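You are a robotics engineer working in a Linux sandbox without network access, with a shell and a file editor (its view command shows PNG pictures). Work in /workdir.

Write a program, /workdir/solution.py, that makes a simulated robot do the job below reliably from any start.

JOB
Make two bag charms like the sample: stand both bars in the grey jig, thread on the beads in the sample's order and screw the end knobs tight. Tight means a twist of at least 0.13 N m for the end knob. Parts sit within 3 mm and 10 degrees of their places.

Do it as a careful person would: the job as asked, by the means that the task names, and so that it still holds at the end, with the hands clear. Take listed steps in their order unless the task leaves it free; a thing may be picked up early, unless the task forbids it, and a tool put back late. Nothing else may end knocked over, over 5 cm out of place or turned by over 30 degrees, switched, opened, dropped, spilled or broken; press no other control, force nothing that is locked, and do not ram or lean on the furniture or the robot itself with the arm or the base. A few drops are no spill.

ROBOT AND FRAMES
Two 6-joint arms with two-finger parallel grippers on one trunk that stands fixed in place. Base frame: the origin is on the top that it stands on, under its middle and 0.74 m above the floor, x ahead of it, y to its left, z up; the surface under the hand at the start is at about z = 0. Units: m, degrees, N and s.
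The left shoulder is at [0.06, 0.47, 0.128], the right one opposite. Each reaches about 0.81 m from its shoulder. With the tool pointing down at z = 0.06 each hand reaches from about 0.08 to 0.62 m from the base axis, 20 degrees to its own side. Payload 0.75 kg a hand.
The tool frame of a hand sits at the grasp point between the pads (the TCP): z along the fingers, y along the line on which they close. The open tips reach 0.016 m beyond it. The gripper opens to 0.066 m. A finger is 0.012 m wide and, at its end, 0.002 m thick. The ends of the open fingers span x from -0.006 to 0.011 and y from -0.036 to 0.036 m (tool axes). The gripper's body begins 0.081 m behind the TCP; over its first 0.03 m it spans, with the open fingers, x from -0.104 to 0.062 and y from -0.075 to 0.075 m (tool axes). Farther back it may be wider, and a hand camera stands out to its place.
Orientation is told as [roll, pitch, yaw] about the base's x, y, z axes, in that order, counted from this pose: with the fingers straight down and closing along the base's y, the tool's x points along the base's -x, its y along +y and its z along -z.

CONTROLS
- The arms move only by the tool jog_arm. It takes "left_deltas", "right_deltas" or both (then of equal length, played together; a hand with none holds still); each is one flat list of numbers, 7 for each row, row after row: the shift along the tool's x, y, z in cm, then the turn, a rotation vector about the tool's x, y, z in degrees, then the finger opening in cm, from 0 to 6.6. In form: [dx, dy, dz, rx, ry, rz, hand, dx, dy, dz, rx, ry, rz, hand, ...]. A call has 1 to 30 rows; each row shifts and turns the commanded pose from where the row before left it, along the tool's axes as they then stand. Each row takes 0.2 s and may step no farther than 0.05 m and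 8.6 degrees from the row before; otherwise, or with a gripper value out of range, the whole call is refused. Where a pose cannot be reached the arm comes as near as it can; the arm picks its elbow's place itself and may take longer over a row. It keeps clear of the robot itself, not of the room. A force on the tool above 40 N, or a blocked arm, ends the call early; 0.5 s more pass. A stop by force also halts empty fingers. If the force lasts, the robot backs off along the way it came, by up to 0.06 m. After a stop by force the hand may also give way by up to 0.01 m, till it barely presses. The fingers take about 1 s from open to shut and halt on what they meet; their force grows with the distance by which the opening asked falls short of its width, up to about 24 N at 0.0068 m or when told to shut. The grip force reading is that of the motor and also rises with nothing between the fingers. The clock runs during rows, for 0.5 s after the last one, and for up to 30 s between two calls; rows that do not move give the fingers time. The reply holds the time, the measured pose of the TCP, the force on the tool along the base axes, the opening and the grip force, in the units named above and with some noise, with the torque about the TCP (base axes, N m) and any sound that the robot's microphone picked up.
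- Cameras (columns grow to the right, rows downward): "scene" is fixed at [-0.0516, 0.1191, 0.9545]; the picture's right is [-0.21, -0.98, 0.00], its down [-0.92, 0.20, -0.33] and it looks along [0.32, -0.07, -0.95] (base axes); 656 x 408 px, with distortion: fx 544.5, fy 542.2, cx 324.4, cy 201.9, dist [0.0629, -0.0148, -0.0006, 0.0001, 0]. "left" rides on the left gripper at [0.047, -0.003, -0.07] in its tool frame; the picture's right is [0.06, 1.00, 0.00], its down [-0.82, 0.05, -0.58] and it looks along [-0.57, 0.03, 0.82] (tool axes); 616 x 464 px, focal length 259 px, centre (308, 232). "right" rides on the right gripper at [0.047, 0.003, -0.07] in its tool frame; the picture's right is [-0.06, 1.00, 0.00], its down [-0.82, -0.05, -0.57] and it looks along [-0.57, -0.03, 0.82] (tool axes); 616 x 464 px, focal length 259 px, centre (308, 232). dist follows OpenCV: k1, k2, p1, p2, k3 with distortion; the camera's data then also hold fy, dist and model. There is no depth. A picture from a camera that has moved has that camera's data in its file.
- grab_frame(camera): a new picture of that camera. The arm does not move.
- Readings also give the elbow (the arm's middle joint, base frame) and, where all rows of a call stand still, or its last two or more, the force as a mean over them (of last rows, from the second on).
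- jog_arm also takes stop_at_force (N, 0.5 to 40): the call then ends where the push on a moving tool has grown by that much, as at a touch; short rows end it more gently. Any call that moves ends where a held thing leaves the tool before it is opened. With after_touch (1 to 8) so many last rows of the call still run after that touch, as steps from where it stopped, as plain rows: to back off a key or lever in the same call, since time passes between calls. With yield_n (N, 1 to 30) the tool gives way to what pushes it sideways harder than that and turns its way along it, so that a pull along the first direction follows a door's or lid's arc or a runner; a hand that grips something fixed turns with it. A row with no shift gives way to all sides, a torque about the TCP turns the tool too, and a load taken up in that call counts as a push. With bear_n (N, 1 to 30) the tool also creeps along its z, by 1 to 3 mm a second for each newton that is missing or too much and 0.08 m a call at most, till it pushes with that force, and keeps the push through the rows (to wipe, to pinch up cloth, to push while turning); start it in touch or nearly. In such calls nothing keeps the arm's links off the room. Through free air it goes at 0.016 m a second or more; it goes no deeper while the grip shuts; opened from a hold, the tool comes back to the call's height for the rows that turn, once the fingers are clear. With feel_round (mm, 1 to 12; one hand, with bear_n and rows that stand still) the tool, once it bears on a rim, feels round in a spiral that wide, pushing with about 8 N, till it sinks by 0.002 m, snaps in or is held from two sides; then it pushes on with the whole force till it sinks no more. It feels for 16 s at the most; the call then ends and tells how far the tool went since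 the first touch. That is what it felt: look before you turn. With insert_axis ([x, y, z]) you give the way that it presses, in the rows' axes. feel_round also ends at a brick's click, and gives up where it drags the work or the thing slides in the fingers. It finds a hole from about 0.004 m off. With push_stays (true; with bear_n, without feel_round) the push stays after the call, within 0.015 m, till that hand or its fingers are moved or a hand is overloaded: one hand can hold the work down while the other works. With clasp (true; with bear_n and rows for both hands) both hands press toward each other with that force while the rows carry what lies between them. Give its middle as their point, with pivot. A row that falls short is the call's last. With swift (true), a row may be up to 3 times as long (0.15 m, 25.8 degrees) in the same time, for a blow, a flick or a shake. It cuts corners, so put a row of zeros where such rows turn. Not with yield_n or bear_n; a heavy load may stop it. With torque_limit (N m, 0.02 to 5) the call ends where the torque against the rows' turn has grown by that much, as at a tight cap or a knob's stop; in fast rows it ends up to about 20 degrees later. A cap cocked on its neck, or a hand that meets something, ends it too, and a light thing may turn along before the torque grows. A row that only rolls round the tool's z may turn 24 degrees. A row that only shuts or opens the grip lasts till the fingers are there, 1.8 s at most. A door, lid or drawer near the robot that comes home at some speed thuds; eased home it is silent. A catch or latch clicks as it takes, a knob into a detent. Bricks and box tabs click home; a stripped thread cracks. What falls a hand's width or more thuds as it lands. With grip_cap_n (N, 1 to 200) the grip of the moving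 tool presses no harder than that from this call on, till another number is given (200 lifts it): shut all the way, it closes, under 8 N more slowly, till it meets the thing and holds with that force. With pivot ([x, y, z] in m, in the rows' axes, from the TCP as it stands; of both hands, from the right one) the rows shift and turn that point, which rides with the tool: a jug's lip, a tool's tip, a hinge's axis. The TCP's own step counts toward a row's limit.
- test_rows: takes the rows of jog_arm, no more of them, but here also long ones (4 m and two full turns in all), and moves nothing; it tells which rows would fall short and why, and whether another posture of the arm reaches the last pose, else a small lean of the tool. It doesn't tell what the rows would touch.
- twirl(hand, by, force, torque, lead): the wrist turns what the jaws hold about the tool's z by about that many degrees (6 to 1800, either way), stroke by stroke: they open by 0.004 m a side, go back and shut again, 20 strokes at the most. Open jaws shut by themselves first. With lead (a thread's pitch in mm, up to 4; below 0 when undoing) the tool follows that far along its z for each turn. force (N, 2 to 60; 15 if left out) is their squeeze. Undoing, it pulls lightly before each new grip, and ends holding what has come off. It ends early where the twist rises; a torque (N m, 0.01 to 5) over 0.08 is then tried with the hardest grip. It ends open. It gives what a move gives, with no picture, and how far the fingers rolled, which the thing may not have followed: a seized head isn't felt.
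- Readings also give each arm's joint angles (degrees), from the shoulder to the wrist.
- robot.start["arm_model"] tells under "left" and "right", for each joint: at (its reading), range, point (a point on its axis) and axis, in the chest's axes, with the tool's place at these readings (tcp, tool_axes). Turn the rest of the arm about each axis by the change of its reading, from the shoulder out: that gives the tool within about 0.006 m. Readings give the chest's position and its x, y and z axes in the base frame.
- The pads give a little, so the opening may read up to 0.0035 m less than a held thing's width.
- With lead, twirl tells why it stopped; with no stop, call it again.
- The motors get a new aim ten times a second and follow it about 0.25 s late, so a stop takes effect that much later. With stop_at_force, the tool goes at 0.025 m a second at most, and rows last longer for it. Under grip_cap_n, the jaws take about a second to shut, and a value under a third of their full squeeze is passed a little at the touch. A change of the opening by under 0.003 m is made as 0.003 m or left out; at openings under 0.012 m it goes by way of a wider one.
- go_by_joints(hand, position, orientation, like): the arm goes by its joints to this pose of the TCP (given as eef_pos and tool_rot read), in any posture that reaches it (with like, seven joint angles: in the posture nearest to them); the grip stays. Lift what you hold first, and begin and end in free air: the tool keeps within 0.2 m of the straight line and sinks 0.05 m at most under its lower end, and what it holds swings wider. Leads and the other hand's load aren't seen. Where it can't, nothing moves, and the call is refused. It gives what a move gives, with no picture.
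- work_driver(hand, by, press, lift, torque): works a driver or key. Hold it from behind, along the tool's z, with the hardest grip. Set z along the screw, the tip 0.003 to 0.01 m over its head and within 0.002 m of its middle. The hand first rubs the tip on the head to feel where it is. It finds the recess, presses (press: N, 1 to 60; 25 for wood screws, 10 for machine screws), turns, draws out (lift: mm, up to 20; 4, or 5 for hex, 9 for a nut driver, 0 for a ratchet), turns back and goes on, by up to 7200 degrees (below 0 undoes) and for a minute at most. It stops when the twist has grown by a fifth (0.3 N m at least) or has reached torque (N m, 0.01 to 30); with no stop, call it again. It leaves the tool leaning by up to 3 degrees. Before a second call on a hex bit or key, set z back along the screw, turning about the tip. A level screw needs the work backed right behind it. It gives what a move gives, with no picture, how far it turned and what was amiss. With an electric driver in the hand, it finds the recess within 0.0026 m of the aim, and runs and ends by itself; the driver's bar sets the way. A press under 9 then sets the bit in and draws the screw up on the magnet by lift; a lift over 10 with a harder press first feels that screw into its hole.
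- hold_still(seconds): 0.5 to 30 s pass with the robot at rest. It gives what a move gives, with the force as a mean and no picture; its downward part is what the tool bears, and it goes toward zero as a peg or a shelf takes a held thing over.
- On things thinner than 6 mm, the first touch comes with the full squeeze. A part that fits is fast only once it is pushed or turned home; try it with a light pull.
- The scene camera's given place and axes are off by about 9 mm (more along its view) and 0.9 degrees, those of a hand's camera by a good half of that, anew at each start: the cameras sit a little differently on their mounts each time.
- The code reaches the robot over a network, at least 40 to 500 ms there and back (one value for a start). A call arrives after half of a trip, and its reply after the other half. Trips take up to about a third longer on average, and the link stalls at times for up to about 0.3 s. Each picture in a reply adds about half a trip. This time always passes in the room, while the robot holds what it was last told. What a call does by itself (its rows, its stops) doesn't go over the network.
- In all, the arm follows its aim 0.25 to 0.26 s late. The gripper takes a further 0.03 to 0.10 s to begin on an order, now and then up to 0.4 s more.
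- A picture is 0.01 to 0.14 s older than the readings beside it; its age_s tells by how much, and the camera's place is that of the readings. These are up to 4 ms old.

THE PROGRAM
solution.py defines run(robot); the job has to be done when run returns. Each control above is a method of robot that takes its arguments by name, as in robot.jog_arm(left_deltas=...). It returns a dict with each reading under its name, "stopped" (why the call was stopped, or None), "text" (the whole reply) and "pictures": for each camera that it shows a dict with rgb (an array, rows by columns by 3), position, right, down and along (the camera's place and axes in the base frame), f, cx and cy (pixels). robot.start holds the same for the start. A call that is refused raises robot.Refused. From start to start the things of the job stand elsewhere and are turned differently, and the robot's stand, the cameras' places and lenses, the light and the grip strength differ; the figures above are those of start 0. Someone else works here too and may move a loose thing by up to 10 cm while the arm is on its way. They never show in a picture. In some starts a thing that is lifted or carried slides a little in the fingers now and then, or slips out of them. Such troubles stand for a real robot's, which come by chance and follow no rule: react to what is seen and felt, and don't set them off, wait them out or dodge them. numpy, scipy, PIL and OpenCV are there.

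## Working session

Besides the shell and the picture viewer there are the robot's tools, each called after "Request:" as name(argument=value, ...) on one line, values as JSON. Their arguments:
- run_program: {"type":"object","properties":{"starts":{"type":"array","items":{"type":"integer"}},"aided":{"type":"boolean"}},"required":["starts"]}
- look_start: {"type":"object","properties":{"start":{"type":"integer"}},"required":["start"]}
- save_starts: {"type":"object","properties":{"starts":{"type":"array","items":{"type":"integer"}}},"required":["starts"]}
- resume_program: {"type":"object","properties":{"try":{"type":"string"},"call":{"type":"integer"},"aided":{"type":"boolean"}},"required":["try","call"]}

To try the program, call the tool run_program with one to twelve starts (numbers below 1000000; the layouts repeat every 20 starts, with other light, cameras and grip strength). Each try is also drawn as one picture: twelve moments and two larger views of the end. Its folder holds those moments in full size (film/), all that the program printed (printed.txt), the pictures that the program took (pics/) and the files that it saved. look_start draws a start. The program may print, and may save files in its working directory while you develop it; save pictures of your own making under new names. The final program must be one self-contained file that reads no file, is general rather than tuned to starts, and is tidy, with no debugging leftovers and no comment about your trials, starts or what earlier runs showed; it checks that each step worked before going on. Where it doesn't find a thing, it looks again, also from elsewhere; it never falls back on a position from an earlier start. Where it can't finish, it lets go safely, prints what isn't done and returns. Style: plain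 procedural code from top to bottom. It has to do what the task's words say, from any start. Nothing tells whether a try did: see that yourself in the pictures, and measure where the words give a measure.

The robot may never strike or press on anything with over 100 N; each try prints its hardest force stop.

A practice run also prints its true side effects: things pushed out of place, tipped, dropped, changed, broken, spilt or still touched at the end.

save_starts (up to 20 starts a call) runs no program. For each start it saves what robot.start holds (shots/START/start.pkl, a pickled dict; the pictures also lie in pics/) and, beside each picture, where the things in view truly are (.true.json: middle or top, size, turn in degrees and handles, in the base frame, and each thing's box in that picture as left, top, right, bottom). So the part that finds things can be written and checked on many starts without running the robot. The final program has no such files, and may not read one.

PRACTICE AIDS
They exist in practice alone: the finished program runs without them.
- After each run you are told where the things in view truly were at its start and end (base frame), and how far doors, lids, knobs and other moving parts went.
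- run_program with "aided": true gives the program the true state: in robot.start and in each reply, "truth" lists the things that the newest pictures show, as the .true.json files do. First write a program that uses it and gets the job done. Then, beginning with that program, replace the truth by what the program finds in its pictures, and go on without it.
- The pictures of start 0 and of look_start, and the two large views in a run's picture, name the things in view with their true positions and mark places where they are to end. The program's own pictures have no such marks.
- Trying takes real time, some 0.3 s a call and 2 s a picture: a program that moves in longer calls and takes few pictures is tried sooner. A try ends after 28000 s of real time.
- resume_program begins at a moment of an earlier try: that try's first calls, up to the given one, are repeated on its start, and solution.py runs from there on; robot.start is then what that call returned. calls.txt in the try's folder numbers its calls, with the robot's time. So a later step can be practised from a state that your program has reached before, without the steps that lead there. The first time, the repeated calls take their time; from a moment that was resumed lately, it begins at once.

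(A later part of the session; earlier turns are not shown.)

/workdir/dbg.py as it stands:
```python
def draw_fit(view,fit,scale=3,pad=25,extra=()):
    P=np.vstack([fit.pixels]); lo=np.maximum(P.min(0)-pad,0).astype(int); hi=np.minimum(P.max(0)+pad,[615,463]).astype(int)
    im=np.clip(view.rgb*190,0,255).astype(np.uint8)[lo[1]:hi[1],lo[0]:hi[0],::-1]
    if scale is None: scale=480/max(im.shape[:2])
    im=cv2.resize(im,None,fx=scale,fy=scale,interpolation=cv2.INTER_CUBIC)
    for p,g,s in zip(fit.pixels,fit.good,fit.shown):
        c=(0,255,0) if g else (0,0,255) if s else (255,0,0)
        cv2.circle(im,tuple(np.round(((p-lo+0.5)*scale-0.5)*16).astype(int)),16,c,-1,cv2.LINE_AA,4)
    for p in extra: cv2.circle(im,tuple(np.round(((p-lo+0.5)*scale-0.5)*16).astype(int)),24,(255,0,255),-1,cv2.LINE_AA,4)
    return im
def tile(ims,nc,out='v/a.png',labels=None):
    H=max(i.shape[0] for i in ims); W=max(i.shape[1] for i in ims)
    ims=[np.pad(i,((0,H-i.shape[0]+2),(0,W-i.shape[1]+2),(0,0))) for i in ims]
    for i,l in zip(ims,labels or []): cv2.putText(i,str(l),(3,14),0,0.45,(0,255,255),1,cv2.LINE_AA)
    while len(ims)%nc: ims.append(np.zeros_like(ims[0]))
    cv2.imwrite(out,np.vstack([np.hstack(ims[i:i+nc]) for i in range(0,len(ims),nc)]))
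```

```bash
cd /workdir && cat src/g_job.py; cat dev/hooks.py
```

```text
# ---------------------------------------------------------------- what stands where

def update_room(job):
    """Put everything that the hands must keep clear of into the room."""
    room = job.room
    room.clear()
    room["fixed"] = job.fixed
    room["sample"] = np.vstack([block_points(job.sample, SAMPLE_SIZE),
                                block_points(job.sample, PLATE_SIZE, (PLATE_PLACE, 0)),
                                post_points(apply(job.sample, SAMPLE_STACK), 10 * MM, 0.13)])
    room["jig"] = block_points(job.jig, JIG_SIZE)
    room["holder"] = block_points(job.holder, HOLDER_SIZE)
    for k in range(2):
        if job.in_holder[k]:
            room["waiting", k] = post_points(holder_slot(job, k)[:3, 3], 2 * MM, HOLDER_SIZE[2] + BAR_HEIGHT)
        if job.charms[k].standing:
            room["charm", k] = post_points(jig_slot(job, k)[:3, 3], 9 * MM, JIG_SIZE[2] + BAR_HEIGHT + 7 * MM)
    for thing in job.loose:
        room[id(thing)] = post_points(thing.pose[:3, 3], 8 * MM, thing.pose[2, 3] + 7 * MM)


def holder_slot(job, k):
    return job.holder @ pose([HOLDER_PLACES[k], 0, 0])


def jig_slot(job, k):
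    return job.jig @ pose([SLOT_PLACES[k], 0, 0])


def open_slots(job):
    return [place for place, charm in zip(SLOT_PLACES, job.charms) if not charm.standing]


def other_woodwork(views, known):
    """Points in the air that lie on wood in every picture that shows them, apart from the known things."""
    spans = np.arange(-0.05, 0.62, 0.012), np.arange(-0.56, 0.1, 0.012), np.arange(0.03, 0.175, 0.02)
    points = np.stack(np.meshgrid(*spans), axis=-1).reshape(-1, 3)
    wooden, bare = np.zeros(len(points)), np.zeros(len(points))
    for view in views:
        pixels = project(view, points)
        sight = unit(points - view.camera[:3, 3])
        shown = in_picture(view, pixels) & (sight[:, 2] < -0.45) & (sight @ view.camera[:3, 2] > 0)
        columns, rows = np.round(pixels[shown]).astype(int).T
        wood = cv2.dilate(np.uint8(view.warmth > 0.12), np.ones((5, 5), np.uint8))[rows, columns]
        wooden[shown] += view.free[rows, columns] * wood
        bare[shown] += view.free[rows, columns] * (1 - wood)
    solid = ((wooden >= 2) & (bare <= 0.2 * wooden)).reshape(-1, len(spans[2]))
    points = points[np.logical_and.accumulate(solid, axis=1).ravel()]
    return points[np.linalg.norm(points[:, None, :2] - np.array(known)[:, :2], axis=2).min(axis=1) > 0.085]


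def note_things(job, view):
    """Replace what is known of the beads and knobs in this picture's field by what it shows."""
    eye = view.camera[:3, 3]
    taken = obstacles(job.room, "jig", *map(id, job.loose))

    def plainly_seen(thing):
        place = thing.pose[:3, 3]
        pixel = project(view, place)
        beside = np.linalg.norm(np.cross(taken - eye, unit(place - eye)), axis=1)
        return (in_picture(view, pixel, 15) and sample(view.free, pixel + circle(eye, 10.0, 0)[0][:, :2]).min() > 0
                and unit(place - eye)[2] < -0.7 and beside[taken[:, 2] > 0.015].min() > 9 * MM)

    seen = [thing for thing in things_in(view) if plainly_seen(thing)]
    job.loose = seen + [thing for thing in job.loose if not plainly_seen(thing)
                        and all(np.linalg.norm(thing.pose[:3, 3] - new.pose[:3, 3]) > 15 * MM for new in seen)]
    update_room(job)


def read_sample(job):
    """Look at the sample from the front and name its beads from the bottom up."""
    arm = job.right
    foot = apply(job.sample, SAMPLE_STACK)
    arm.grip = OPEN
    for side in (0, 25 * DEG, -25 * DEG, 45 * DEG, -45 * DEG):
        options = []
        for lean in np.radians([0, 10, 20, 30]):
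            for slant in np.radians([45, 52, 60]):
                for distance in (0.15, 0.18, 0.22):
                    axes = tool_axes(heading(job.sample[:3, 0]) + side, lean)
                    sight = [-np.sin(slant - lean), 0, np.cos(slant - lean)]
                    options.append(SimpleNamespace(poses=[camera_on(arm, foot + UP * 0.03, axes, distance, sight)],
                                                   cost=abs(slant - 55 * DEG) * 3 + distance * 10 - lean))
        option = choose(arm, options, OPEN + 0.02)
        if option is None:
            continue
        travel(arm, option.poses[0])
        view = look(arm)
        order, sure = max((read_stack(view, foot + UP * rise * MM, BEADS_ON_A_BAR) for rise in (0, -1.5, 1.5, -3, 3)),
                          key=lambda reading: reading[1])
        say('sample', order, sure)  # dev
        if sure > 0.7:
            return order
    raise Unfinished("the beads of the sample cannot be made out")


def survey(job):
    """Calibrate the right arm, and find the things that stand up from the table."""
    arm = job.right
    job.jig, views = calibrate(arm)
    show_cal(arm)  # dev

    def remembering(finder):
        def find(view):
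            views.append(view)
            return finder(view)
        return find

    def first_seen(finder, place):
        seen = [frame for frame in map(finder, views) if frame is not None]
        return seen[-1][:3, 3] if seen else np.array(place)

    job.holder = search(arm, remembering(find_holder), first_seen(find_holder, [0.25, -0.17, 0]), "the bar holder")
    job.sample = search(arm, remembering(find_sample), first_seen(find_sample, [0.42, -0.05, 0]), "the sample")
    views += [look_from_above(arm, np.array([x, -0.3])) for x in (0.36, 0.18)]
    wood = other_woodwork(views, [job.holder[:3, 3], job.sample[:3, 3]])
    job.fixed = np.vstack([wood, post_points(np.zeros(3), 0.03, 0.5), post_points(np.zeros(3), 0.055, 0.08)])
    update_room(job)
    for view in views:
        note_things(job, view)
    say('wood', len(wood), show_loose(job))  # dev
    arm.room_floor = 0.02


def jig_in_place(job, view):
    """Measure the jig from close by. Its height is known, so what the picture says of it corrects the arm."""
    spread = np.array([4 * MM, 4 * MM, 1.5 * MM, 0.25 * DEG, 0.25 * DEG, 2 * DEG])
    fit = fit_jig(view, job.jig, spread, (8, 5, 3, 2, 2), open_slots(job))
    say('  jig %.2f n%d' % (fit.score, fit.good.sum()), difference(job.jig, fit.pose) * ([1000] * 3 + [57.3] * 3))  # dev
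    if fit.score < 0.6 or fit.good.sum() < 30:
        return False
    view.arm.base = shifted(view.arm.base, UP * (JIG_SIZE[2] - fit.pose[2, 3]))
    place_view(view)
    job.jig = level(fit.pose, JIG_SIZE[2])
    update_room(job)
    return True


def facing_like(frame, earlier):
    """A block's frame, turned by half a turn if that is nearer to how it stood."""
    return frame if frame[:3, 0] @ earlier[:3, 0] > 0 else frame @ flat_pose(0, 0, np.pi)


def find_jig_again(job, arm):
    spread = np.array([10 * MM, 10 * MM, 2 * MM, 0.5 * DEG, 0.5 * DEG, 10 * DEG])
    fit = search(arm, lambda view: find_jig(view, spread, open_slots(job)), job.jig[:3, 3], "the jig")
    job.jig = facing_like(level(fit.pose, JIG_SIZE[2]), job.jig)
    update_room(job)


# ---------------------------------------------------------------- standing the bars

def lower(arm, goal_at, heights):
    for height in heights:
        move(arm, goal_at(height))


def turn_from_outward(arm, frame):
    return abs(wrap(heading(frame[:3, 1]) - np.pi / 2 - heading(frame[:3, 3] - arm.points[1])))


def take_bar(job, arm):
    """Draw a bar out of the holder. Gives its pose in the tool's frame, or None."""
    picks = []
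    for k in np.flatnonzero(job.in_holder):
        options = []
        for turn in (0, np.pi):
            for cost, height in ((0, BAR_GRIP), (2, BAR_GRIP + 14 * MM)):
                grasp = holder_slot(job, k) @ pose([0, 0, height], tool_axes(turn))
                options.append(SimpleNamespace(cost=cost + 0.2 * turn_from_outward(arm, grasp), poses=[grasp],
                                               k=k, turn=turn, height=height))
        picks.append(choose(arm, options, 24 * MM, ("waiting", k), "holder"))
    pick = min((pick for pick in picks if pick is not None), key=lambda pick: pick.cost, default=None)
    if pick is None:
        raise Unfinished("no bar in the holder is within reach")

    def over_bar(rise):
        return holder_slot(job, pick.k) @ pose([0, 0, pick.height + rise], tool_axes(pick.turn))

    arm.grip = 24 * MM
    travel(arm, over_bar(120 * MM - pick.height))
    spread = np.array([4 * MM, 4 * MM, 1.5 * MM, 0.25 * DEG, 0.25 * DEG, 5 * DEG])
    for rise in (22 * MM, 5 * MM):
        view = look(arm)
        fit = fit_block(view, HOLDER_SIZE, job.holder, spread, (8, 5, 3, 2))
        say('holder %.2f' % fit.score, difference(job.holder, fit.pose) * ([1000] * 3 + [57.3] * 3), bar_shows(view, holder_slot(job, pick.k), 15 * MM))  # dev
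        if fit.score < 0.7:
            job.holder = facing_like(search(arm, find_holder, job.holder[:3, 3], "the bar holder"), job.holder)
            update_room(job)
            return None
        job.holder = level(fit.pose, fit.pose[2, 3])
        move(arm, over_bar(rise))
    move(arm, over_bar(0))
    settle(arm, over_bar(0), 1 * MM)
    rep(arm, over_bar(0), 'bar grasp')  # dev
    set_grip(arm, 0)
    if not 1.2 * MM < arm.width < 6 * MM:
        set_grip(arm, 24 * MM)
        return None
    held = inverse(tool_pose(arm)) @ holder_slot(job, pick.k)
    held[1, 3] = 0
    job.in_holder[pick.k] = False
    update_room(job)
    lower(arm, over_bar, (8 * MM, 20 * MM, 50 * MM))
    return measure_held_bar(look(arm), held)


def measure_held_bar(view, held):
    """The pose of the bar in the tool's frame, as the picture shows it, or None if the fingers are empty."""
    if view.grip < 1.2 * MM:
        return None
    guess = view.tool @ held
    guess, strength = best_shift(view, held_bar_outline, guess, grid(guess[:3, 2], 10 * MM, guess[:3, 0], 3 * MM))
    spread = np.array([1.5 * MM, 1 * MM, 2 * MM, 0.5 * DEG, 2 * DEG, 0.3 * DEG])
    fit = fit_outline(view, view.rgb, held_bar_outline, guess, spread, (3, 2, 1.5), 0.015, 0.6, in_hand=True)
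    say('  held bar %.2f %.2f w %.1f' % (fit.score, strength, view.grip / MM), difference(view.tool @ held, fit.pose) * ([1000] * 3 + [57.3] * 3), truth_in_hand(view, 'bar'))  # dev
    return held


def stand_bar(job, arm, held):
    """Put the held bar into a free slot of the jig. Tells whether it stands there."""
    for _ in range(6):
        options = []
        for k in range(2):
            for turn in (0, np.pi):
                goal = jig_slot(job, k) @ flat_pose(0, 0, turn) @ inverse(held)
                cost = 0.2 * turn_from_outward(arm, goal) + 3 * (1 - np.linalg.norm(goal[:3, 3] - arm.points[1]))
                if not job.charms[k].standing:
                    options.append(SimpleNamespace(cost=cost, poses=[goal, shifted(goal, UP * 0.06)], k=k, turn=turn))
        put = choose(arm, options, 24 * MM, "jig")
        if put is None:
            raise Unfinished("the jig's slot is out of reach")

        def over_slot(rise):
            return jig_slot(job, put.k) @ flat_pose(0, 0, put.turn, rise) @ inverse(held)

        travel(arm, over_slot(60 * MM), 45 * MM)
        if not jig_in_place(job, look(arm)):
            find_jig_again(job, arm)
            continue
        lower(arm, over_slot, (35 * MM, 26 * MM))
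        view = look(arm)
        held = measure_held_bar(view, held)
        if held is None:
            return False
        if not jig_in_place(job, view):
            continue
        lower(arm, over_slot, np.array([22, 19, 17, 14, 11]) * MM)
        rep(arm, over_slot(11 * MM), ' in')  # dev
        if miss_of(arm, over_slot(0))[2] > 13.5 * MM:
            send_rows(arm, [np.zeros(6)] * 3, bear_n=4, feel_round=3)
            arm.lead = np.zeros(6)
        else:
            lower(arm, over_slot, (5 * MM, -1 * MM))
        rep(arm, over_slot(0), 'bar in')  # dev
        if miss_of(arm, over_slot(0))[2] > 4 * MM:
            move(arm, shifted(tool_pose(arm), UP * 25 * MM))
            continue
        relax(arm)
        set_grip(arm, 24 * MM)
        move(arm, over_slot(10 * MM), raised(arm, over_slot(0), 0.14))
        job.charms[put.k].standing = True
        view = look(arm)
        jig_in_place(job, view)
        job.charms[put.k].standing = bar_shows(view, jig_slot(job, put.k), 15 * MM)
        say('STANDING', job.charms[put.k].standing)  # dev
        update_room(job)
        return job.charms[put.k].standing
    raise Unfinished("a bar does not go into its slot")


# ---------------------------------------------------------------- taking a bead or a knob

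def grasp_of(thing, axes):
    """The tool's pose at which the fingertips end a little above what the thing lies on."""
    lowest_corner = max(-11 * MM * axes[2, 0], 6 * MM * axes[2, 0])
    below_middle = KINDS[thing.kind][1] / 2 - 2.8 * MM - lowest_corner
    depth = FINGERTIP - min(below_middle, 5 * MM) / -axes[2, 2]
    return pose(thing.pose[:3, 3] - axes[:, 2] * depth, axes)


def opening_for(kind):
    return 2 * KINDS[kind][0] + 12 * MM


def still_there(view, thing, reach):
    """Measure a thing that lies within this reach of where it was seen."""
    spread = np.r_[3 * MM, 3 * MM, 1.2 * MM if thing.kind == "knob" else 0.3 * MM, [0.01 * DEG] * 3]
    fit = fit_round(view, thing.kind, thing.pose, grid(np.eye(3)[0], reach, np.eye(3)[1], reach), spread)
    say('  ', thing.kind, 'fit %.2f c%.2f s%.2f' % (fit.score, fit.colour, fit.strength), (fit.pose[:3, 3] - thing.pose[:3, 3]) / MM, truth_of(view, thing))  # dev
    if fit.score < 0.5 or fit.colour < 0.5:
        return False
    thing.pose = fit.pose
    return True


def pick_up(job, arm, thing, lean):
    """Take a bead or a knob. Gives its pose in the tool's frame, or None."""
    options = []
    for yaw, off in yaws_from(arm, thing.pose[:3, 3]):
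        grasp = grasp_of(thing, tool_axes(yaw, lean))
        options.append(SimpleNamespace(cost=0.3 * off, yaw=yaw, poses=[grasp, shifted(grasp, UP * 0.04)]))
    plan = choose(arm, options, opening_for(thing.kind), id(thing))
    if plan is None:
        return None

    def over_thing(rise):
        return shifted(grasp_of(thing, tool_axes(plan.yaw, lean)), UP * rise)

    arm.grip = opening_for(thing.kind)
    travel(arm, over_thing(45 * MM))
    for reach, rises in ((12 * MM, [14 * MM]), (4 * MM, [5 * MM, 0])):
        if not still_there(look(arm), thing, reach):
            move(arm, over_thing(45 * MM))
            return None
        lower(arm, over_thing, rises)
    settle(arm, over_thing(0), 1.2 * MM, 2)
    rep(arm, over_thing(0), ' grasp')  # dev
    view = look(arm)
    if not still_there(view, thing, 4 * MM) or np.abs(miss_of(arm, over_thing(0))).max() > 3 * MM:
        move(arm, over_thing(45 * MM))
        return None
    held = inverse(view.tool) @ pose(thing.pose[:3, 3], rotation(UP * plan.yaw))
    held[1, 3] = 0
    set_grip(arm, 0)
    job.loose = [other for other in job.loose if other is not thing]
    update_room(job)
    move(arm, over_thing(35 * MM))
    return measure_held(look(arm), thing.kind, held)


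def measure_held(view, kind, held):
    """The pose of a bead or a knob in the tool's frame, as the picture shows it, or None if it is gone."""
    if view.grip < 9 * MM:
        return None
    spread = np.array([0.4 * MM, 0.3 * MM, 1 * MM, 0.01 * DEG, 3 * DEG, 0.01 * DEG])
    fit = fit_round(view, kind, view.tool @ held, grid(UP, 9 * MM, view.tool[:3, 1], 0.6 * MM, 0.3 * MM), spread)
    say('  held %.2f c%.2f s%.2f w %.1f' % (fit.score, fit.colour, fit.strength, view.grip / MM), held[:3, 3] / MM, difference(view.tool @ held, fit.pose)[[0, 1, 2, 4]] * [1000, 1000, 1000, 57.3], truth_in_hand(view, kind))  # dev
    return held


def fetch(job, arm, kind, lean):
    """Find a thing of this kind and take it. Gives its pose in the tool's frame."""
    near = np.array([0.28, arm.side * 0.2, 0])

    def found(view):
        note_things(job, view)
        return next((thing for thing in job.loose if thing.kind == kind), None)

    thing = next((thing for thing in job.loose if thing.kind == kind), None)
    for _ in range(6):
        if thing is None:
            arm.grip = OPEN
            thing = search(arm, found, near, f"a {kind} part")
        held = pick_up(job, arm, thing, lean)
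        if held is not None:
            return held
        near = thing.pose[:3, 3]
        job.loose = [other for other in job.loose if other is not thing]
        thing = None
    raise Unfinished(f"a {kind} part cannot be picked up")


# ---------------------------------------------------------------- threading and screwing

def tip_of(job, k):
    return apply(jig_slot(job, k), [0, 0, BAR_HEIGHT])


def over_tip(job, k, kind, held, yaw, rise):
    """The tool's pose at which the held thing is upright, with its underside so far above the bar's tip."""
    return pose(tip_of(job, k) + UP * (KINDS[kind][1] / 2 + rise), rotation(UP * yaw)) @ inverse(held)


def threading_plan(job, arm, k, kind, grips):
    """The best heading for the hand at the bar, with the best of these ways to hold the thing."""
    options = [SimpleNamespace(cost=cost + 0.3 * off, yaw=yaw, lean=np.arcsin(-held[0, 2]),
                               poses=[over_tip(job, k, kind, held, yaw, rise) for rise in (28 * MM, -24 * MM)])
               for cost, held in grips for yaw, off in yaws_from(arm, tip_of(job, k))]
    plan = choose(arm, options, 30 * MM, ("charm", k), "jig")
    if plan is None:
        raise Unfinished("a bar is out of reach")
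    return plan


def plain_grip(lean=0.0):
    return pose([0, 0, 11 * MM], tool_axes(0, lean).T)


def set_on_bar(job, arm, k, kind, held, depths):
    """Lower the held thing over the bar's tip through these depths. Tells whether it is on the bar."""
    for attempt in range(6):
        yaw = threading_plan(job, arm, k, kind, [(0, held)]).yaw
        travel(arm, over_tip(job, k, kind, held, yaw, 26 * MM), 5 * MM)
        view = look(arm)
        in_place = jig_in_place(job, view)
        held = measure_held(view, kind, held)
        if held is None:
            return False
        if not in_place:
            find_jig_again(job, arm)
            continue
        say('  bar shows', bar_shows(view, jig_slot(job, k), 70 * MM))  # dev

        def goal(rise):
            return over_tip(job, k, kind, held, yaw, rise)

        lower(arm, goal, (12 * MM, 6 * MM))
        settle(arm, goal(5 * MM), 1 * MM, 3)
        rep(arm, goal(5 * MM), ' over')  # dev
        for depth in depths:
            move(arm, goal(-depth))
            rep(arm, goal(-depth), ' on %.0f' % (depth / MM))  # dev
            if miss_of(arm, goal(-depth))[2] > 4.5 * MM:
                break
        view = look(arm)
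        measure_held(view, kind, held)  # dev
        if miss_of(arm, goal(0))[2] < -0.6 * min(depths[-1], 6 * MM if kind == "knob" else 1):
            return True
        move(arm, shifted(tool_pose(arm), UP * 15 * MM))
    raise Unfinished(f"a {kind} part does not go onto its bar")


def thread_bead(job, k, kind):
    arm = job.left
    grips = [(2 * lean, plain_grip(lean)) for lean in np.radians([0, 10, 20, 30, 38])]
    held = fetch(job, arm, kind, threading_plan(job, arm, k, kind, grips).lean)
    if not set_on_bar(job, arm, k, kind, held, np.array([-1, 3, 7, 12, 20]) * MM):
        return
    set_grip(arm, opening_for(kind))
    move(arm, shifted(tool_pose(arm), UP * 40 * MM))
    view = look(arm)
    jig_in_place(job, view)
    height = COLLAR_HEIGHT + sum(KINDS[below][1] for below in job.charms[k].beads) + KINDS[kind][1] / 2
    fit = fit_round(view, kind, jig_slot(job, k) @ pose(UP * height), grid(UP, 3 * MM, view.tool[:3, 1], 1 * MM),
                    np.r_[[0.5 * MM] * 3, [0.01 * DEG] * 3], bore=False)
    say('THREADED', kind, 'fit %.2f c%.2f s%.2f' % (fit.score, fit.colour, fit.strength), difference(jig_slot(job, k) @ pose(UP * height), fit.pose)[:3] / MM)  # dev
    job.charms[k].beads.append(kind)


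def roll(arm, angle, **options):
    count = int(abs(angle) / (20 * DEG)) + 1
    return send_rows(arm, [np.r_[np.zeros(5), angle / count]] * count, **options)


def screw_knob(job, k):
    arm = job.right
    held = fetch(job, arm, "knob", 0.0)
    if not set_on_bar(job, arm, k, "knob", held, np.array([-1, 2, 5, 8.5]) * MM):
        return
    roll(arm, 100 * DEG - arm.joints[5])
    for stroke in range(14):
        relax(arm)
        set_grip(arm, 26 * MM)
        roll(arm, -100 * DEG - arm.joints[5])
        depth = THREAD_START + min(stroke * 0.4, 3) * MM

        def goal():
            return over_tip(job, k, "knob", plain_grip(), heading(tool_pose(arm)[:3, 1]) - np.pi / 2, -depth)

        if stroke == 0:
            jig_in_place(job, look(arm))
        settle(arm, goal(), 0.8 * MM)
        rep(arm, goal(), ' regrip')  # dev
        set_grip(arm, 0)
        for part in range(5):
            before = arm.joints[5]
            reply = roll(arm, 40 * DEG, torque_limit=0.2)
            m = miss_of(arm, goal()) / MM  # dev
            say('   stroke', stroke, 'roll %.1f' % (arm.joints[5] / DEG), 'Tz', reply[arm.name + '_torque'][2], m, 'w %.1f' % (arm.width / MM))  # dev
            if reply["stopped"] or reply[arm.name + '_torque'][2] > 0.22:
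                break
        else:
            continue
        break
    relax(arm)
    set_grip(arm, 30 * MM)
    move(arm, shifted(tool_pose(arm), UP * 0.035))
    look(arm)  # dev


# ---------------------------------------------------------------- the job

def make_charms(job):
    park(job.left)
    survey(job)
    order = read_sample(job)
    park(job.right)
    job.jig, views = calibrate(job.left, job.jig)
    show_cal(job.left)  # dev
    job.left.room_floor = 0.02
    park(job.left)
    for _ in range(8):
        if open_slots(job):
            held = take_bar(job, job.right)
            if held is not None:
                stand_bar(job, job.right, held)
    park(job.right)
    for view in views:
        note_things(job, view)
    beads = [thing.pose[:3, 3] for thing in job.loose if thing.kind != "knob"]
    job.left.grip = OPEN
    note_things(job, look_from_above(job.left, np.median(beads, axis=0) if beads else np.array([0.28, 0.2])))
    say(show_loose(job))  # dev
    for k in range(2):
        for kind in order:
            thread_bead(job, k, kind)
    park(job.left)
    for k in range(2):
        screw_knob(job, k)
    park(job.right)


def run(robot):
    robot = Proxy(robot)  # dev
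    job = SimpleNamespace(room={}, loose=[], in_holder=[True, True])
    job.left, job.right = make_arm(robot, "left", job.room), make_arm(robot, "right", job.room)
    job.charms = [SimpleNamespace(standing=False, beads=[], closed=False) for _ in range(2)]
    DEV.job = job  # dev
    try:
        make_charms(job)
    except Unfinished as trouble:
        print("Not finished:", trouble)
    say('end')  # dev


# ================================================================ development hooks
import pickle, time, traceback, inspect
np.set_printoptions(suppress=True, precision=2, linewidth=220)
DEV = SimpleNamespace(views=[], calls=0, t=0.0, truth={}, log=[], start=None)
class Proxy:
    def __init__(s, robot): s.r = robot; s.start = robot.start; s.Refused = robot.Refused
    def __getattr__(s, name):
        def call(**kw):
            reply = getattr(s.r, name)(**kw); DEV.calls += 1
            DEV.t = reply.get('time_s', DEV.t); DEV.reply = reply
            if reply.get('stopped'): print('   [call %d stopped: %s]' % (DEV.calls, reply['stopped']))
            return reply
        return call
def arm_state(arm): return {k: (list(v) if k == 'whites' else v) for k, v in vars(arm).items() if k not in ('robot', 'room')}
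_make_view = make_view
def make_view(arm, picture):
    view = _make_view(arm, picture)
    tag = '/'.join(f.function for f in reversed(inspect.stack(0)[2:6]) if f.function not in ('run', 'dev_run', '<module>', 'job_run', 'look'))
    p = {k: picture[k] for k in ('position', 'right', 'down', 'along', 'f', 'cx', 'cy')}
    p['png'] = cv2.imencode('.jpg' if False else '.png', np.asarray(picture['rgb']), [cv2.IMWRITE_PNG_COMPRESSION, 1])[1]
    view.index = len(DEV.views); DEV.views.append(1)
    with open('views.pk', 'ab') as f: pickle.dump(dict(picture=p, arm=arm_state(arm), tag=tag, call=DEV.calls, t=DEV.t, truth=DEV.reply.get('truth'), job=job_state()), f)
    return view
def say(*a): print('[%d %.0fs v%d]' % (DEV.calls, DEV.t, len(DEV.views) - 1), *a)
def show_cal(arm):
    m = difference(arm.told_mount, arm.mount); b = difference(np.eye(4), arm.base)
    say(arm.name, 'dq', arm.offsets / DEG, 'cam', m[:3] / MM, m[3:] / DEG, 'base', b[:3] / MM, b[3:] / DEG)
def truth(robot, name): return [t for t in robot.start['truth'] if t['name'] == name]
def rep(arm, goal, tag):
    t = tool_pose(arm); d = goal[:3,:3].T @ miss_of(arm, goal); m = miss_of(arm, goal); y = goal[:3, 1]; x = np.cross(y, UP)
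    say(tag, 'miss out/side/up', np.array([m @ x, m @ y, m[2]]) / MM, 'rot', (difference(goal, t)[3:] / DEG).round(1), 'Fz', arm.force[2], 'w %.1f' % (arm.width / MM))
def extra(reply):
    return ' | '.join(l for l in reply['text'].split('\n') if not l.startswith(('left_', 'right_', 'chest', 'time_s')))
def true_things(kind):
    return [t for t in DEV.reply.get('truth') or [] if t['name'].split()[-1] != 'jig' and 'holder' not in t['name'] and kind in t['name'].split()]
def truth_of(view, thing):
    T = true_things(thing.kind)
    if not T: return ''
    t = min(T, key=lambda t: np.linalg.norm(np.array(t['centre']) - thing.pose[:3, 3]))
    return 'true %s tilt %s' % ([round(c * 1000) for c in t['centre']], t['tilt'])
def truth_in_hand(view, kind):
    T = true_things(kind)
    if not T: return ''
    t = min(T, key=lambda t: np.linalg.norm(np.array(t['centre']) - view.tool[:3, 3]))
    return 'true-tool %s tilt %s' % (np.round((np.array(t['centre']) - view.tool[:3, 3]) * 1000), t['tilt'])
def show_loose(job): return ' '.join('%s(%.0f,%.0f,%.0f)' % (t.kind, *t.pose[:3, 3] / MM) for t in job.loose)
def job_state():
    j = getattr(DEV, 'job', None)
    return None if j is None else {k: v for k, v in vars(j).items() if k not in ('left', 'right', 'room', 'fixed')}
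def restore(robot, run, index):
    with open('/workdir/runs/' + run + '/views.pk', 'rb') as f: R = [pickle.load(f) for _ in range(index + 1)]
    job = SimpleNamespace(room={}, **R[-1]['job'])
    if not hasattr(job, 'fixed'): job.fixed = post_points(np.zeros(3), 0.03, 0.5)
    for name in ('left', 'right'):
        state = [r['arm'] for r in R if r['arm']['name'] == name]
        arm = SimpleNamespace(robot=robot, room=job.room, **state[-1]) if state else None
        if arm: take_readings(arm, robot.start)
        setattr(job, name, arm)
    DEV.job = job; update_room(job)
    return job
```

View /workdir/start0/pics/000_scene.png

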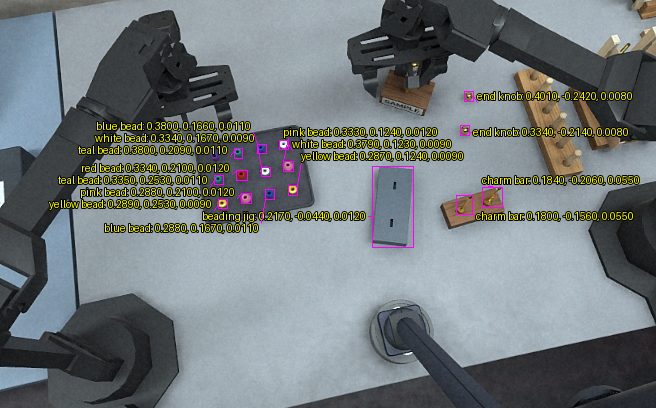

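```bash
cd /workdir && cat off.py t32.py && cat dev/e5.py dev/e4.py && ls runs && df -h . | tail -1 && du -sh runs
```

```text
import pickle,glob,time,sys,json
exec(''.join(l for f in sorted(glob.glob('src/[a-y]_*.py')) for l in open(f) if not l.rstrip().endswith('# dev')))
exec(open('dbg.py').read())
np.set_printoptions(suppress=True,precision=2,linewidth=200)
def raw(run):
    run=glob.glob('runs/'+run+'*')[0] if not run.startswith('runs/') else run
    out=[]
    with open(run+'/views.pk','rb') as f:
        while True:
            try: out.append(pickle.load(f))
            except EOFError: return out
def load(run,idx=None,tag=None,uncal=False):
    R=raw(run); last={r['arm']['name']:r['arm'] for r in R}; V={}
    for k,r in enumerate(R):
        if idx is not None and k not in idx: continue
        if tag is not None and tag not in r['tag']: continue
        a=dict(r['arm']); 
        if not a['offsets'].any() and not uncal:
            for key in('offsets','mount','base'): a[key]=last[a['name']][key]
        a['whites']=list(a['whites'][:-1] if len(a['whites'])<12 else a['whites'])
        arm=SimpleNamespace(**a,room={}); p=dict(r['picture']); p['rgb']=cv2.imdecode(p['png'],1)
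        v=make_view(arm,p); v.tag=r['tag']; v.index=k; v.call=r['call']; v.truth=r['truth']; v.raw=p['rgb']; v.t=r['t']; v.job=SimpleNamespace(**r['job']) if r.get('job') else None; V[k]=v
    return V
def bgr(v): return np.ascontiguousarray(v.raw[:,:,::-1])
def shown(v): return np.clip(v.rgb*190,0,255).astype(np.uint8)[:,:,::-1].copy()
def crop(v,c,half,scale,im=None,pts=(),col=(0,255,0)):
    im=bgr(v) if im is None else im; hx,hy=(half,half) if np.isscalar(half) else half
    x0,y0=int(np.clip(c[0]-hx,0,616-2*hx)),int(np.clip(c[1]-hy,0,464-2*hy))
    o=cv2.resize(im[y0:y0+2*hy,x0:x0+2*hx],None,fx=scale,fy=scale,interpolation=cv2.INTER_CUBIC)
    if o.ndim==2: o=cv2.cvtColor(o,cv2.COLOR_GRAY2BGR)
    for k,p in enumerate(pts): cv2.circle(o,tuple(np.round(((np.array(p)-[x0,y0]+0.5)*scale-0.5)*16).astype(int)),16,col if isinstance(col,tuple) else col[k],-1,cv2.LINE_AA,4)
    return o
if __name__=='__main__':
    run=sys.argv[1]
    if len(sys.argv)==2:
        for k,r in enumerate(raw(run)): print(k,r['call'],r['arm']['name'],r['tag'])
    else:
        nc=int(sys.argv[2]); sc=float(sys.argv[3]); idx=[]
        for a in sys.argv[4:]: idx+=list(range(int(a.split('-')[0]),int(a.split('-')[-1])+1))
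        V=load(run,idx); tile([cv2.resize(bgr(V[k]),None,fx=sc,fy=sc,interpolation=cv2.INTER_AREA) for k in idx if k in V],nc,labels=['%d c%d %s'%(k,V[k].call,V[k].tag[-30:]) for k in idx if k in V])
def tri(obs):
    A=np.zeros((3,3));b=np.zeros(3)
    for v,p in obs:
        d=sight_lines(v,np.array(p,float)); M=np.eye(3)-np.outer(d,d); A+=M; b+=M@v.camera[:3,3]
    return np.linalg.solve(A,b)
from off import *
import re
for run in sys.argv[1:]:
    V=load(run,tag='set_on_bar')
    log=open(glob.glob('runs/'+run+'*')[0]+'/printed.txt').read()
    for k,v in V.items():
        m=re.search(r'v%d\]   held [\d.]+ c[\d.]+ s[\d.]+ w [\d.]+ \[(.*?)\] \[(.*?)\]'%k,log)
        if not m or not re.search(r'v%d\]   bar shows'%k,log): continue
        h=np.array(m.group(1).split(),float)*MM; d=np.array(m.group(2).split(),float)
        spread = np.array([4 * MM, 4 * MM, 1.5 * MM, 0.25 * DEG, 0.25 * DEG, 2 * DEG])
        f=fit_jig(v,v.job.jig,spread,(8,5,3,2,2),[])
        mine=apply(v.tool,h)
        tips=[apply(level(f.pose,0.024),[p,0,0.082]) for p in SLOT_PLACES]
        tip=min(tips,key=lambda t:np.linalg.norm(t-mine))
        things=[t for t in v.truth if 'bead' in t['name'] or 'knob' in t['name']]
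        b=min(things,key=lambda t:np.linalg.norm(np.array(t['centre'])-mine))
        bar=min([t for t in v.truth if t['name']=='charm bar'],key=lambda t:np.linalg.norm(np.array(t['centre'])[:2]-mine[:2]))
        ttip=np.array(bar['centre'])+[0,0,0.049]
        y=v.tool[:3,1]; x=np.cross(y,UP); A=np.array([x,y,UP])
        print(k,v.arm.name[0],b['name'][:6],'true',A@(np.array(b['centre'])-ttip)/MM,'mine',A@(mine-tip)/MM,'err',A@(np.array(b['centre'])-ttip-mine+tip)/MM,'bar tilt',bar['tilt'],'jig tilt',(rotation_vector(f.pose[:3,:3]@level(f.pose,0)[:3,:3].T)@A.T/DEG)[:2], 'fit',d)

def odd(r): return ' '.join(l for l in r['text'].split('\n') if l.startswith('heard'))
def knob_truth(arm, full=False):
    T = arm.robot.grab_frame(camera='right').get('truth') or []
    return ' '.join(('z%d y%d t%s' % (round(t['centre'][2] * 1000), t['yaw'], t['tilt']) if full else 'y%d' % t['yaw']) for t in T if 'knob' in t['name'] and t['centre'][2] > 0.05)
def run(robot):
    robot = Proxy(robot)
    job = restore(robot, '015_start3', 117)
    arm = job.right; k = K
    held = pose(np.array([-0.05, 0, 11.59]) * MM, tool_axes(0).T)
    set_on_bar(job, arm, k, "knob", held, np.array([-1, 2, 5, 8.5]) * MM)
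    print('START', knob_truth(arm, True))
    total = 100 * DEG - arm.joints[5]
    roll(arm, total)
    for stroke in range(13):
        relax(arm)
        set_grip(arm, 26 * MM)
        roll(arm, -100 * DEG - arm.joints[5])
        depth = THREAD_START + min(stroke * 0.4, 4) * MM + 2 * MM
        def goal():
            return over_tip(job, k, "knob", plain_grip(), heading(tool_pose(arm)[:3, 1]) - np.pi / 2, -depth)
        settle(arm, goal(), 0.8 * MM)
        set_grip(arm, 0)
        line = 'S%d c%d %s: ' % (stroke, DEV.calls, knob_truth(arm, True))
        start = arm.joints[5]
        n = 10 if stroke > 9 else 1
        for part in range(n):
            reply = roll(arm, 200 * DEG / n)
            line += '%s:%.1f/%.2f%s ' % (knob_truth(arm) if n > 1 else '', (start - arm.joints[5]) / DEG + 200 / n * (part + 1), reply['right_torque'][2], odd(reply))
            if reply['stopped']: break
        print(line)
    set_grip(arm, 30 * MM)
K = 1

def run(robot):
    def odd(r): return ' '.join(l for l in r['text'].split('\n') if l.startswith('heard'))
    cmd = [0.0]
    def near(T, r): return [t for t in T if np.linalg.norm((np.array(t['centre']) - r['right_eef_pos'])[:2]) < 0.015]
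    def show(r):
        g = robot.grab_frame(camera='right'); T = near(g.get('truth') or [], r)
        s = ','.join('%d' % t['yaw'] for t in T if 'knob' in t['name'] or 'bar' in t['name'])
        return 'y%s:%.1f/%.2f%s%s%s ' % (s, cmd[0] - r['right_joint angles'][6] + r0, r['right_torque'][2], odd(r), odd(g), 'LOST' if r['stopped'] else '')
    def rows(deg, n, w, **kw):
        cmd[0] += deg * n
        return robot.jog_arm(right_deltas=[0, 0, 0, 0, 0, deg, w] * n, **kw)
    r = rows(0, 1, 2.6); r0 = r['right_joint angles'][6]
    if r['right_eef_pos'][2] > 0.119:
        r = robot.jog_arm(right_deltas=[0, 0, 0.8, 0, 0, 0, 2.6])
        while r['right_eef_pos'][2] > 0.1165: r = robot.jog_arm(right_deltas=[0, 0, 0.1, 0, 0, 0, 2.6])
    r = rows(0, 1, 0); z = r['right_eef_pos'][2]
    while r['right_eef_pos'][2] < z + 0.003: r = robot.jog_arm(right_deltas=[0, 0, -0.1, 0, 0, 0, 0])
    print(odd(r), [(t['name'], t['centre'][2], t['tilt']) for t in near(robot.grab_frame(camera='right')['truth'], r)])
    print('fwd', ''.join(show(rows(5, 2, 0)) for k in range(26)))
    rows(0, 1, 2.6)
002_start1
003_start0
004_start0
005_start0
006_start17
006_start6
007_start17
008_start17
009_start0
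009_start12
009_start18
009_start5
010_start0
010_start3
011_start0
011_start3
012_start0
013_start0
014_start0
015_start0
015_start3
016_start3
017_start3
018_start3
019_start3
020_start3
021_start3
022_start3
023_start3
024_start3
025_start0
026_start0
027_start3
028_start3
029_start3
030_start3
/dev/vda        252G  2.7G   79G   4% /
1.2G	runs
```

```bash
cd /workdir && for r in 020_start3 021_start3 022_start3 027_start3 028_start3 029_start3 030_start3; do echo "=== $r"; ls runs/$r | tr '\n' ' '; echo; head -c 2600 runs/$r/printed.txt; done
```

```text
=== 020_start3
calls.txt film film.png pics printed.txt solution.py 
0 roll -99.7 Tz 0.04 w 0.0138  [268, -58, 57] y-58.0 t1 [268, -58, 104] y-174.0 t1taken 
90 roll -11.3 Tz 0.19 w 0.0138  [267, -59, 57] y-60.0 t0 [267, -58, 104] y99.0 t0taken 
110 roll 8.9 Tz 0.17 w 0.0138  [267, -59, 57] y-60.0 t0 [267, -59, 104] y89.0 t0taken 
130 roll 29.1 Tz 0.12 w 0.0138  [267, -59, 57] y-60.0 t0 [267, -58, 104] y85.0 t0taken 
150 roll 49.7 Tz 0.09 w 0.0135  [267, -59, 57] y-59.0 t0 [267, -59, 104] y77.0 t0taken 
170 roll 69.5 Tz 0.04 w 0.0135  [267, -59, 57] y-59.0 t0 [268, -59, 104] y58.0 t0taken 
190 roll 89.5 Tz 0.06 w 0.0138  [268, -59, 57] y-59.0 t0 [268, -58, 104] y39.0 t0taken 
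210 roll 109.9 Tz 0.02 w 0.0138  [268, -58, 57] y-59.0 t0 [268, -58, 104] y19.0 t0taken 
230 roll 129.8 Tz 0.04 w 0.0138  [268, -58, 57] y-59.0 t1 [268, -58, 104] y0.0 t0taken 
250 roll 149.7 Tz 0.01 w 0.0138  [268, -58, 57] y-59.0 t1 [268, -58, 104] y-20.0 t1taken 
again roll -30.6 Tz 0.04 w 0.014  [267, -59, 57] y-59.0 t0 [267, -59, 103] y-75.0 t0taken 
again roll 29.4 Tz 0.09 w 0.014  [267, -59, 57] y-59.0 t0 [267, -59, 103] y-134.0 t0taken 
again roll 89.0 Tz 0.13 w 0.0138  [267, -59, 57] y-60.0 t0 [268, -59, 103] y-175.0 t0taken 
again roll 149.7 Tz 0.05 w 0.0 stopped in row 6 (right hand): the held thing left the tool; the commanded pose is now the measured one [267, -64, 57] y-55.0 t8 [267, -70, 104] y-170.0 t7taken stopped in row 6 (right hand): the held thing left the tool; the commanded pose is now the measured one
again roll -31.5 Tz 0.15 w 0.014  [267, -60, 57] y-60.0 t2 [266, -62, 103] y-175.0 t2taken 
again roll 29.0 Tz 0.12 w 0.0138  [267, -59, 57] y-60.0 t1 [266, -60, 103] y-174.0 t1taken 
again roll 88.6 Tz 0.13 w 0.0138  [267, -58, 57] y-60.0 t2 [266, -57, 103] y-175.0 t2taken 
again roll 148.7 Tz 0.14 w 0.014  [266, -58, 57] y-60.0 t3 [265, -56, 103] y-175.0 t3taken 
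pull roll 149.1 Tz 0.07 w 0.014  [266, -59, 58] y-59.0 t2 [265, -58, 104] y-174.0 t2taken 
pull roll 149.2 Tz 0.07 w 0.014  [266, -59, 64] y-59.0 t2 [265, -58, 110] y-174.0 t2taken 
pull roll 149.5 Tz 0.00 w 0.014  [266, -58, 71] y-60.0 t2 [265, -57, 117] y-174.0 t2taken 
open roll 149.6 Tz -0.01 w 0.04  [263, -59, 120] y-173.0 t0taken 
still roll 149.6 Tz 0.03 w 0.04   
=== 021_start3
calls.txt film film.png pics printed.txt solution.py views.pk 
[23 37s v10] right dq [-0.08  0.78  0.28  1.65  0.03 -1.29] cam [-2.2   2.85 -5.69] [ 0.01  0.04 -0.08] base [ 0.01 -0.01  0.82] [ 0.02 -0.71 -0.  ]
[35 55s v16] wood 303 knob(362,-202,8) knob(251,-307,8) blue(269,190,11) white(268,148,9) pink(222,147,12) yellow(176,149,9) blue(179,193,11) pink(179,235,12) white(225,192,9)
[35 55s v16]   chose cost 0.08 room 15 {}
[35 55s v16]   chose cost 0.07 room 17 {}
[37 58s v17] holder 0.99 [ 0.22 -0.1  -0.62  0.01  0.03  0.02] True
[39 59s v18] holder 0.97 [-0.22  0.09  0.08  0.01  0.02  0.08] True
[44 63s v18] bar grasp miss out/side/up [0.27 0.62 1.11] rot [-0.1 -0.2 -0.1] Fz -5.1 w 24.6
[49 67s v19]   held bar 0.42 0.67 w 2.4 [ 2.2   0.17 -0.93  0.16  0.02  0.  ] true-tool [ 5. -6. -9.] tilt 1
[49 67s v19]   chose cost 1.67 room 85 {}
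[51 70s v20]   jig 0.92 n71 [ 0.09  0.07  0.62  0.01 -0.05  0.02]
[54 71s v21]   held bar 0.50 0.64 w 2.4 [ 2.02  0.06 -2.9  -0.1   0.4  -0.01] true-tool [ 7. -6. -9.] tilt 0
[54 71s v21]   jig 0.88 n56 [-0.32  0.11 -0.22 -0.   -0.03  0.06]
[59 75s v21]  in miss out/side/up [ 0.69  0.7  -0.14] rot [ 0.1 -0.1 -0.1] Fz 3.9 w 2.4
[61 77s v21] bar in miss out/side/up [ 0.58  0.15 -0.42] rot [-0. -0. -0.] Fz 4.0 w 2.4
[65 80s v22]   jig 0.92 n73 [-0.06  0.24  0.    0.01 -0.03 -0.08]
[65 80s v22] STANDING True
[65 80s v22]   chose cost 0.00 room 35 {'yaw': 42}
[67 85s v23]    knob fit 0.78 c1.00 s0.77 [ 0.16  1.04 -0.93] true [368, -206, 8] tilt 0
[69 86s v24]    knob fit 0.80 c1.00 s0.75 [ 0.25  0.35 -1.12] true [368, -206, 8] tilt 0
[71 88s v24]  grasp miss out/side/up [-0.08 -0.43  0.15] rot [ 0.1 -0.   0.2] Fz 3.2 w 27.5
[72 88s v25]    knob fit 0.85 c1.00 s0.74 [-0.06  0.05 -0.38] true [368, -206, 8] tilt 0
[75 90s v26]   held 0.72 c1.00 s0.75 w 13.8 [-0.09  0.   11.09] [ 0.11  0.85  1.65 -0.84] true-tool [ 4. -4. -8.] tilt 0
[75 90s v26]   chose cost 0.00 room 100 {'yaw': 71, 'lean': 0}
[77 93s v27]   jig 0.89 n101 [ 0.41  0.02  0.   -0.01 -0.05  0.05]
[77 93s v27]   held 0.93 c0.90 s0.79 w 13.8 [-0.09  0.   11.09] [ 0.08  0.91  1.7  -1.3 ] true-tool [ 6. -3. -9.] tilt 1
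[77 93s v27]   bar shows True
[79 95s v27]  over miss out/side/up [-0.43 -0.56  0.88] rot [0.2 0.  0.2] Fz 1.8 w 13.8
[80 96s v27]  on -1 miss out/side/up [-0.42  0.15  1.69] rot [-0.  -0.1 -0.4] Fz 2.2 w 13.8
[81 96s v27]  on 2 miss out/side/up [-0.11  0.54 -0.11] rot [-0.1 -0.3  0.4] Fz 3.6 w 13.8
[82 97s v27]  on 5 miss out/side/up [-0.45  0.19  0.99] rot [-0.  0.  0.] Fz 0.3 w 13.8
[83 98s v27]  on 8 miss out/side/up [-0.33  0.11  3.89] rot [-0.  -0.1  0. ] Fz 5.4 w 13.8
[84 98s v28]   held 0.88 c0.89 s0.77 w === 022_start3
calls.txt film film.png pics printed.txt solution.py 
[0.2281, 0.0026, 0.0914]
0 lag -0.4 Tz -0.01 w 0.0073  z57 y-58 z104 y-163 
40 lag 0.1 Tz 0.06 w 0.007  z57 y-59 z104 y158 
80 lag 0.2 Tz 0.02 w 0.007  z57 y-59 z104 y118 
100 lag 0.5 Tz 0.01 w 0.007  z57 y-59 z104 y98 
110 lag 0.3 Tz 0.04 w 0.007  z57 y-59 z104 y88 
120 lag 0.4 Tz 0.06 w 0.007  z57 y-59 z104 y78 
130 lag 0.4 Tz 0.03 w 0.0062  z57 y-54 z104 y75 
140 lag 0.6 Tz 0.07 w 0.0062  z57 y-56 z104 y65 
150 lag 0.5 Tz 0.05 w 0.0062  z57 y-59 z104 y55 
160 lag 0.6 Tz 0.06 w 0.0062  z57 y-59 z104 y45 
170 lag 0.9 Tz 0.12 w 0.0062  z57 y-60 z104 y36 
180 lag 0.7 Tz 0.09 w 0.0059  z57 y-59 z104 y30 
190 lag 1.0 Tz 0.16 w 0.0054  z57 y-61 z104 y25 
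200 lag 1.2 Tz 0.17 w 0.0054  z57 y-61 z104 y17 
210 lag 1.5 Tz 0.16 w 0.0051  z57 y-61 z104 y17 
220 lag 1.1 Tz 0.20 w 0.0049  z57 y-60 z104 y18 
230 lag 1.8 Tz 0.29 w 0.0046  z57 y-61 z104 y18 
240 lag 1.5 Tz 0.22 w 0.0041  z57 y-60 z104 y18 
250 lag 1.6 Tz 0.25 w 0.0041  z58 y-60 z105 y18 
260 lag 1.9 Tz 0.30 w 0.0035  z58 y-61 z105 y17 
270 lag 1.5 Tz 0.20 w 0.0035  z58 y-60 z105 y18 
50 lag 1.2 Tz 0.17 w 0.0027  z59 y-60 z106 y19 
90 lag 0.9 Tz 0.11 w 0.0027  z59 y-60 z106 y19 
130 lag 1.3 Tz 0.17 w 0.0027  z59 y-60 z106 y19 
170 lag 0.9 Tz 0.15 w 0.0027  z59 y-60 z106 y19 
210 lag 0.9 Tz 0.10 w 0.0027  z60 y-60 z107 y19 
250 lag 0.7 Tz 0.09 w 0.0027  z60 y-60 z107 y19 
50 lag 1.1 Tz 0.17 w 0.0027  z59 y-60 z106 y18 
90 lag 0.7 Tz 0.09 w 0.0027  z59 y-60 z106 y19 
130 lag 0.7 Tz 0.14 w 0.0027  z59 y-60 z106 y19 
170 lag 0.9 Tz 0.11 w 0.0027  z59 y-60 z106 y19 
210 lag 0.9 Tz 0.10 w 0.0027  z59 y-59 z106 y19 
250 lag 0.7 Tz 0.06 w 0.0027  z59 y-60 z106 y19 
250 lag 0.7 Tz -0.03 w 0.0405   heard: thud
250 lag 0.7 Tz -0.02 w 0.0405   
=== 027_start3
calls.txt film film.png pics printed.txt solution.py views.pk 
[0 0s v-1]   chose cost 0.00 room 22 {'yaw': 71, 'lean': 0}
[2 406s v0]   jig 0.75 n76 [ 0.6   0.96  0.37  0.02  0.04 -0.17]
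[2 406s v0]   held 0.78 c0.90 s0.80 w 14.0 [-0.05  0.   11.59] [ 0.12  1.01  0.96 -0.66] true-tool [  6.  -3. -10.] tilt 1
[2 406s v0]   bar shows True
[6 409s v0]  over miss out/side/up [-0.56  0.58 -0.6 ] rot [-0.1  0.4  0.1] Fz -6.6 w 14.0
[7 410s v0]  on -1 miss out/side/up [ 0.42 -0.07 -0.34] rot [ 0.3 -0.1  0.1] Fz 2.0 w 14.0
[8 411s v0]  on 2 miss out/side/up [-0.13  0.77 -0.41] rot [-0. -0. -0.] Fz 2.7 w 14.0
[9 412s v0]  on 5 miss out/side/up [-0.06  0.13 -0.01] rot [-0.  -0.1 -0.1] Fz 2.0 w 14.0
[10 412s v0]  on 8 miss out/side/up [-0.09 -0.54  0.49] rot [0.2 0.2 0.3] Fz 2.3 w 14.0
[11 412s v1]   held 0.62 c0.90 s0.77 w 14.0 [-0.05  0.   11.59] [0.03 0.88 1.4  0.2 ] true-tool [  6.  -4. -10.] tilt 0
START z108 y121 t0
S0 c21 z108 y23 t0: :0.9/0.03 
S1 c31 z108 y-176 t1: :0.7/0.03 
S2 c39 z108 y-15 t1: :0.7/0.03 
S3 c47 z107 y145 t1: :0.4/-0.01 
S4 c55 z106 y-54 t1: :0.1/0.04 
S5 c63 z106 y107 t0: :0.6/-0.02 
S6 c70 z106 y-92 t1: :0.6/0.03 
S7 c76 z105 y70 t1: :0.6/0.00 
S8 c83 z105 y-129 t1: :0.4/0.02 
S9 c93 z105 y31 t2: :0.6/0.03 
S10 c100 z104 y-170 t1: y171:0.2/0.05 y151:0.8/0.04 y131:0.8/0.07 y111:0.7/0.07 y94:1.1/0.13 y88:1.6/0.17 y87:1.0/0.09 y86:1.2/0.16 y85:1.1/0.12 y84:1.2/0.14 
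   [call 137 stopped: stopped in row 2 (right hand): the held thing left the tool; the commanded pose is now the measured one]
S11 c129 z104 y86 t1: y83:1.1/0.15 y82:1.0/0.11 y83:0.2/0.02 y86:0.0/0.00 
S12 c143 z104 y86 t1: y81:0.9/0.13 y79:1.1/0.20 y79:0.8/0.12 y78:0.9/0.12 y78:1.0/0.13 y77:1.2/0.15 y76:0.8/0.13 y75:1.2/0.15 y75:1.3/0.13 y79:0.3/0.03 
=== 028_start3
calls.txt film film.png pics printed.txt solution.py 
before [-174.0] teal bead -16.78(12) white bead -4.83(12) yellow bead 21.11(12) charm bar 0.00(12) pink bead 8.17(12) blue bead 32.72(12) end knob 47.11(12)
120 [67.0] teal bead -16.80(18) white bead -4.91(18) yellow bead 20.93(18) charm bar 0.00(18) pink bead 7.98(18) blue bead 32.52(18) end knob 46.91(18)
240 [-52.0] teal bead -16.91(15) white bead -5.00(15) yellow bead 20.76(15) charm bar 0.00(15) pink bead 7.93(15) blue bead 32.18(15) end knob 46.76(15)
440 [112.0] teal bead -16.85(13) white bead -5.18(13) yellow bead 20.38(13) charm bar 0.00(13) pink bead 7.67(13) blue bead 31.79(13) end knob 46.26(13)
=== 029_start3
calls.txt film film.png pics printed.txt solution.py 
 [('teal bead', 0.043, 0), ('white bead', 0.055, 0), ('yellow bead', 0.081, 0), ('charm bar', 0.06, 0), ('pink bead', 0.068, 0), ('blue bead', 0.092, 0), ('end knob', 0.107, 0)]
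fwd y-59,176:0.4/0.01 y-59,167:0.8/0.05 y-59,157:0.6/0.03 y-59,147:0.8/0.03 y-59,137:0.7/0.08 y-59,127:0.6/0.08 y-59,117:0.8/0.04 y-59,107:0.7/0.05 y-59,97:0.6/0.07 y-59,87:0.8/0.09 y-59,77:0.5/0.04 y-59,67:0.7/0.07 y-59,57:0.7/0.05 y-59,47:0.9/0.05 y-59,37:0.8/0.05 y-59,27:0.9/0.10 y-59,17:0.6/0.09 y-59,8:1.0/0.09 y-59,-2:1.1/0.08 y-59,-13:0.8/0.07 y-59,-23:1.0/0.09 y-59,-33:0.8/0.02 y-59,-43:0.7/0.04 y-59,-53:0.6/0.02 y-59,-63:0.7/0.02 y-59,-73:0.7/0.04 
=== 030_start3
calls.txt film film.png pics printed.txt solution.py 
 [('charm bar', 0.06, 0), ('end knob', 0.107, 0)]
fwd y-59,-173:0.4/0.04 y-59,177:0.3/0.03 y-59,167:0.2/0.02 y-59,157:0.1/0.03 y-59,147:0.2/0.03 y-59,137:0.2/0.03 y-59,127:0.0/0.00 y-59,117:0.3/0.07 y-59,107:0.1/0.04 y-59,97:0.1/0.06 y-59,87:0.1/0.01 y-59,78:0.2/0.03 y-59,68:0.1/0.02 y-59,58:0.2/0.03 y-59,48:0.4/0.02 y-60,38:0.7/0.11 y-60,29:1.0/0.14 y-60,25:1.0/0.19 y-61,19:1.1/0.18 y-60,18:0.8/0.10 y-60,18:0.9/0.12 y-60,18:0.9/0.14 y-60,18:1.2/0.18 y-61,18:1.3/0.16 y-60,18:0.9/0.14 y-59,19:0.7/0.09 
```

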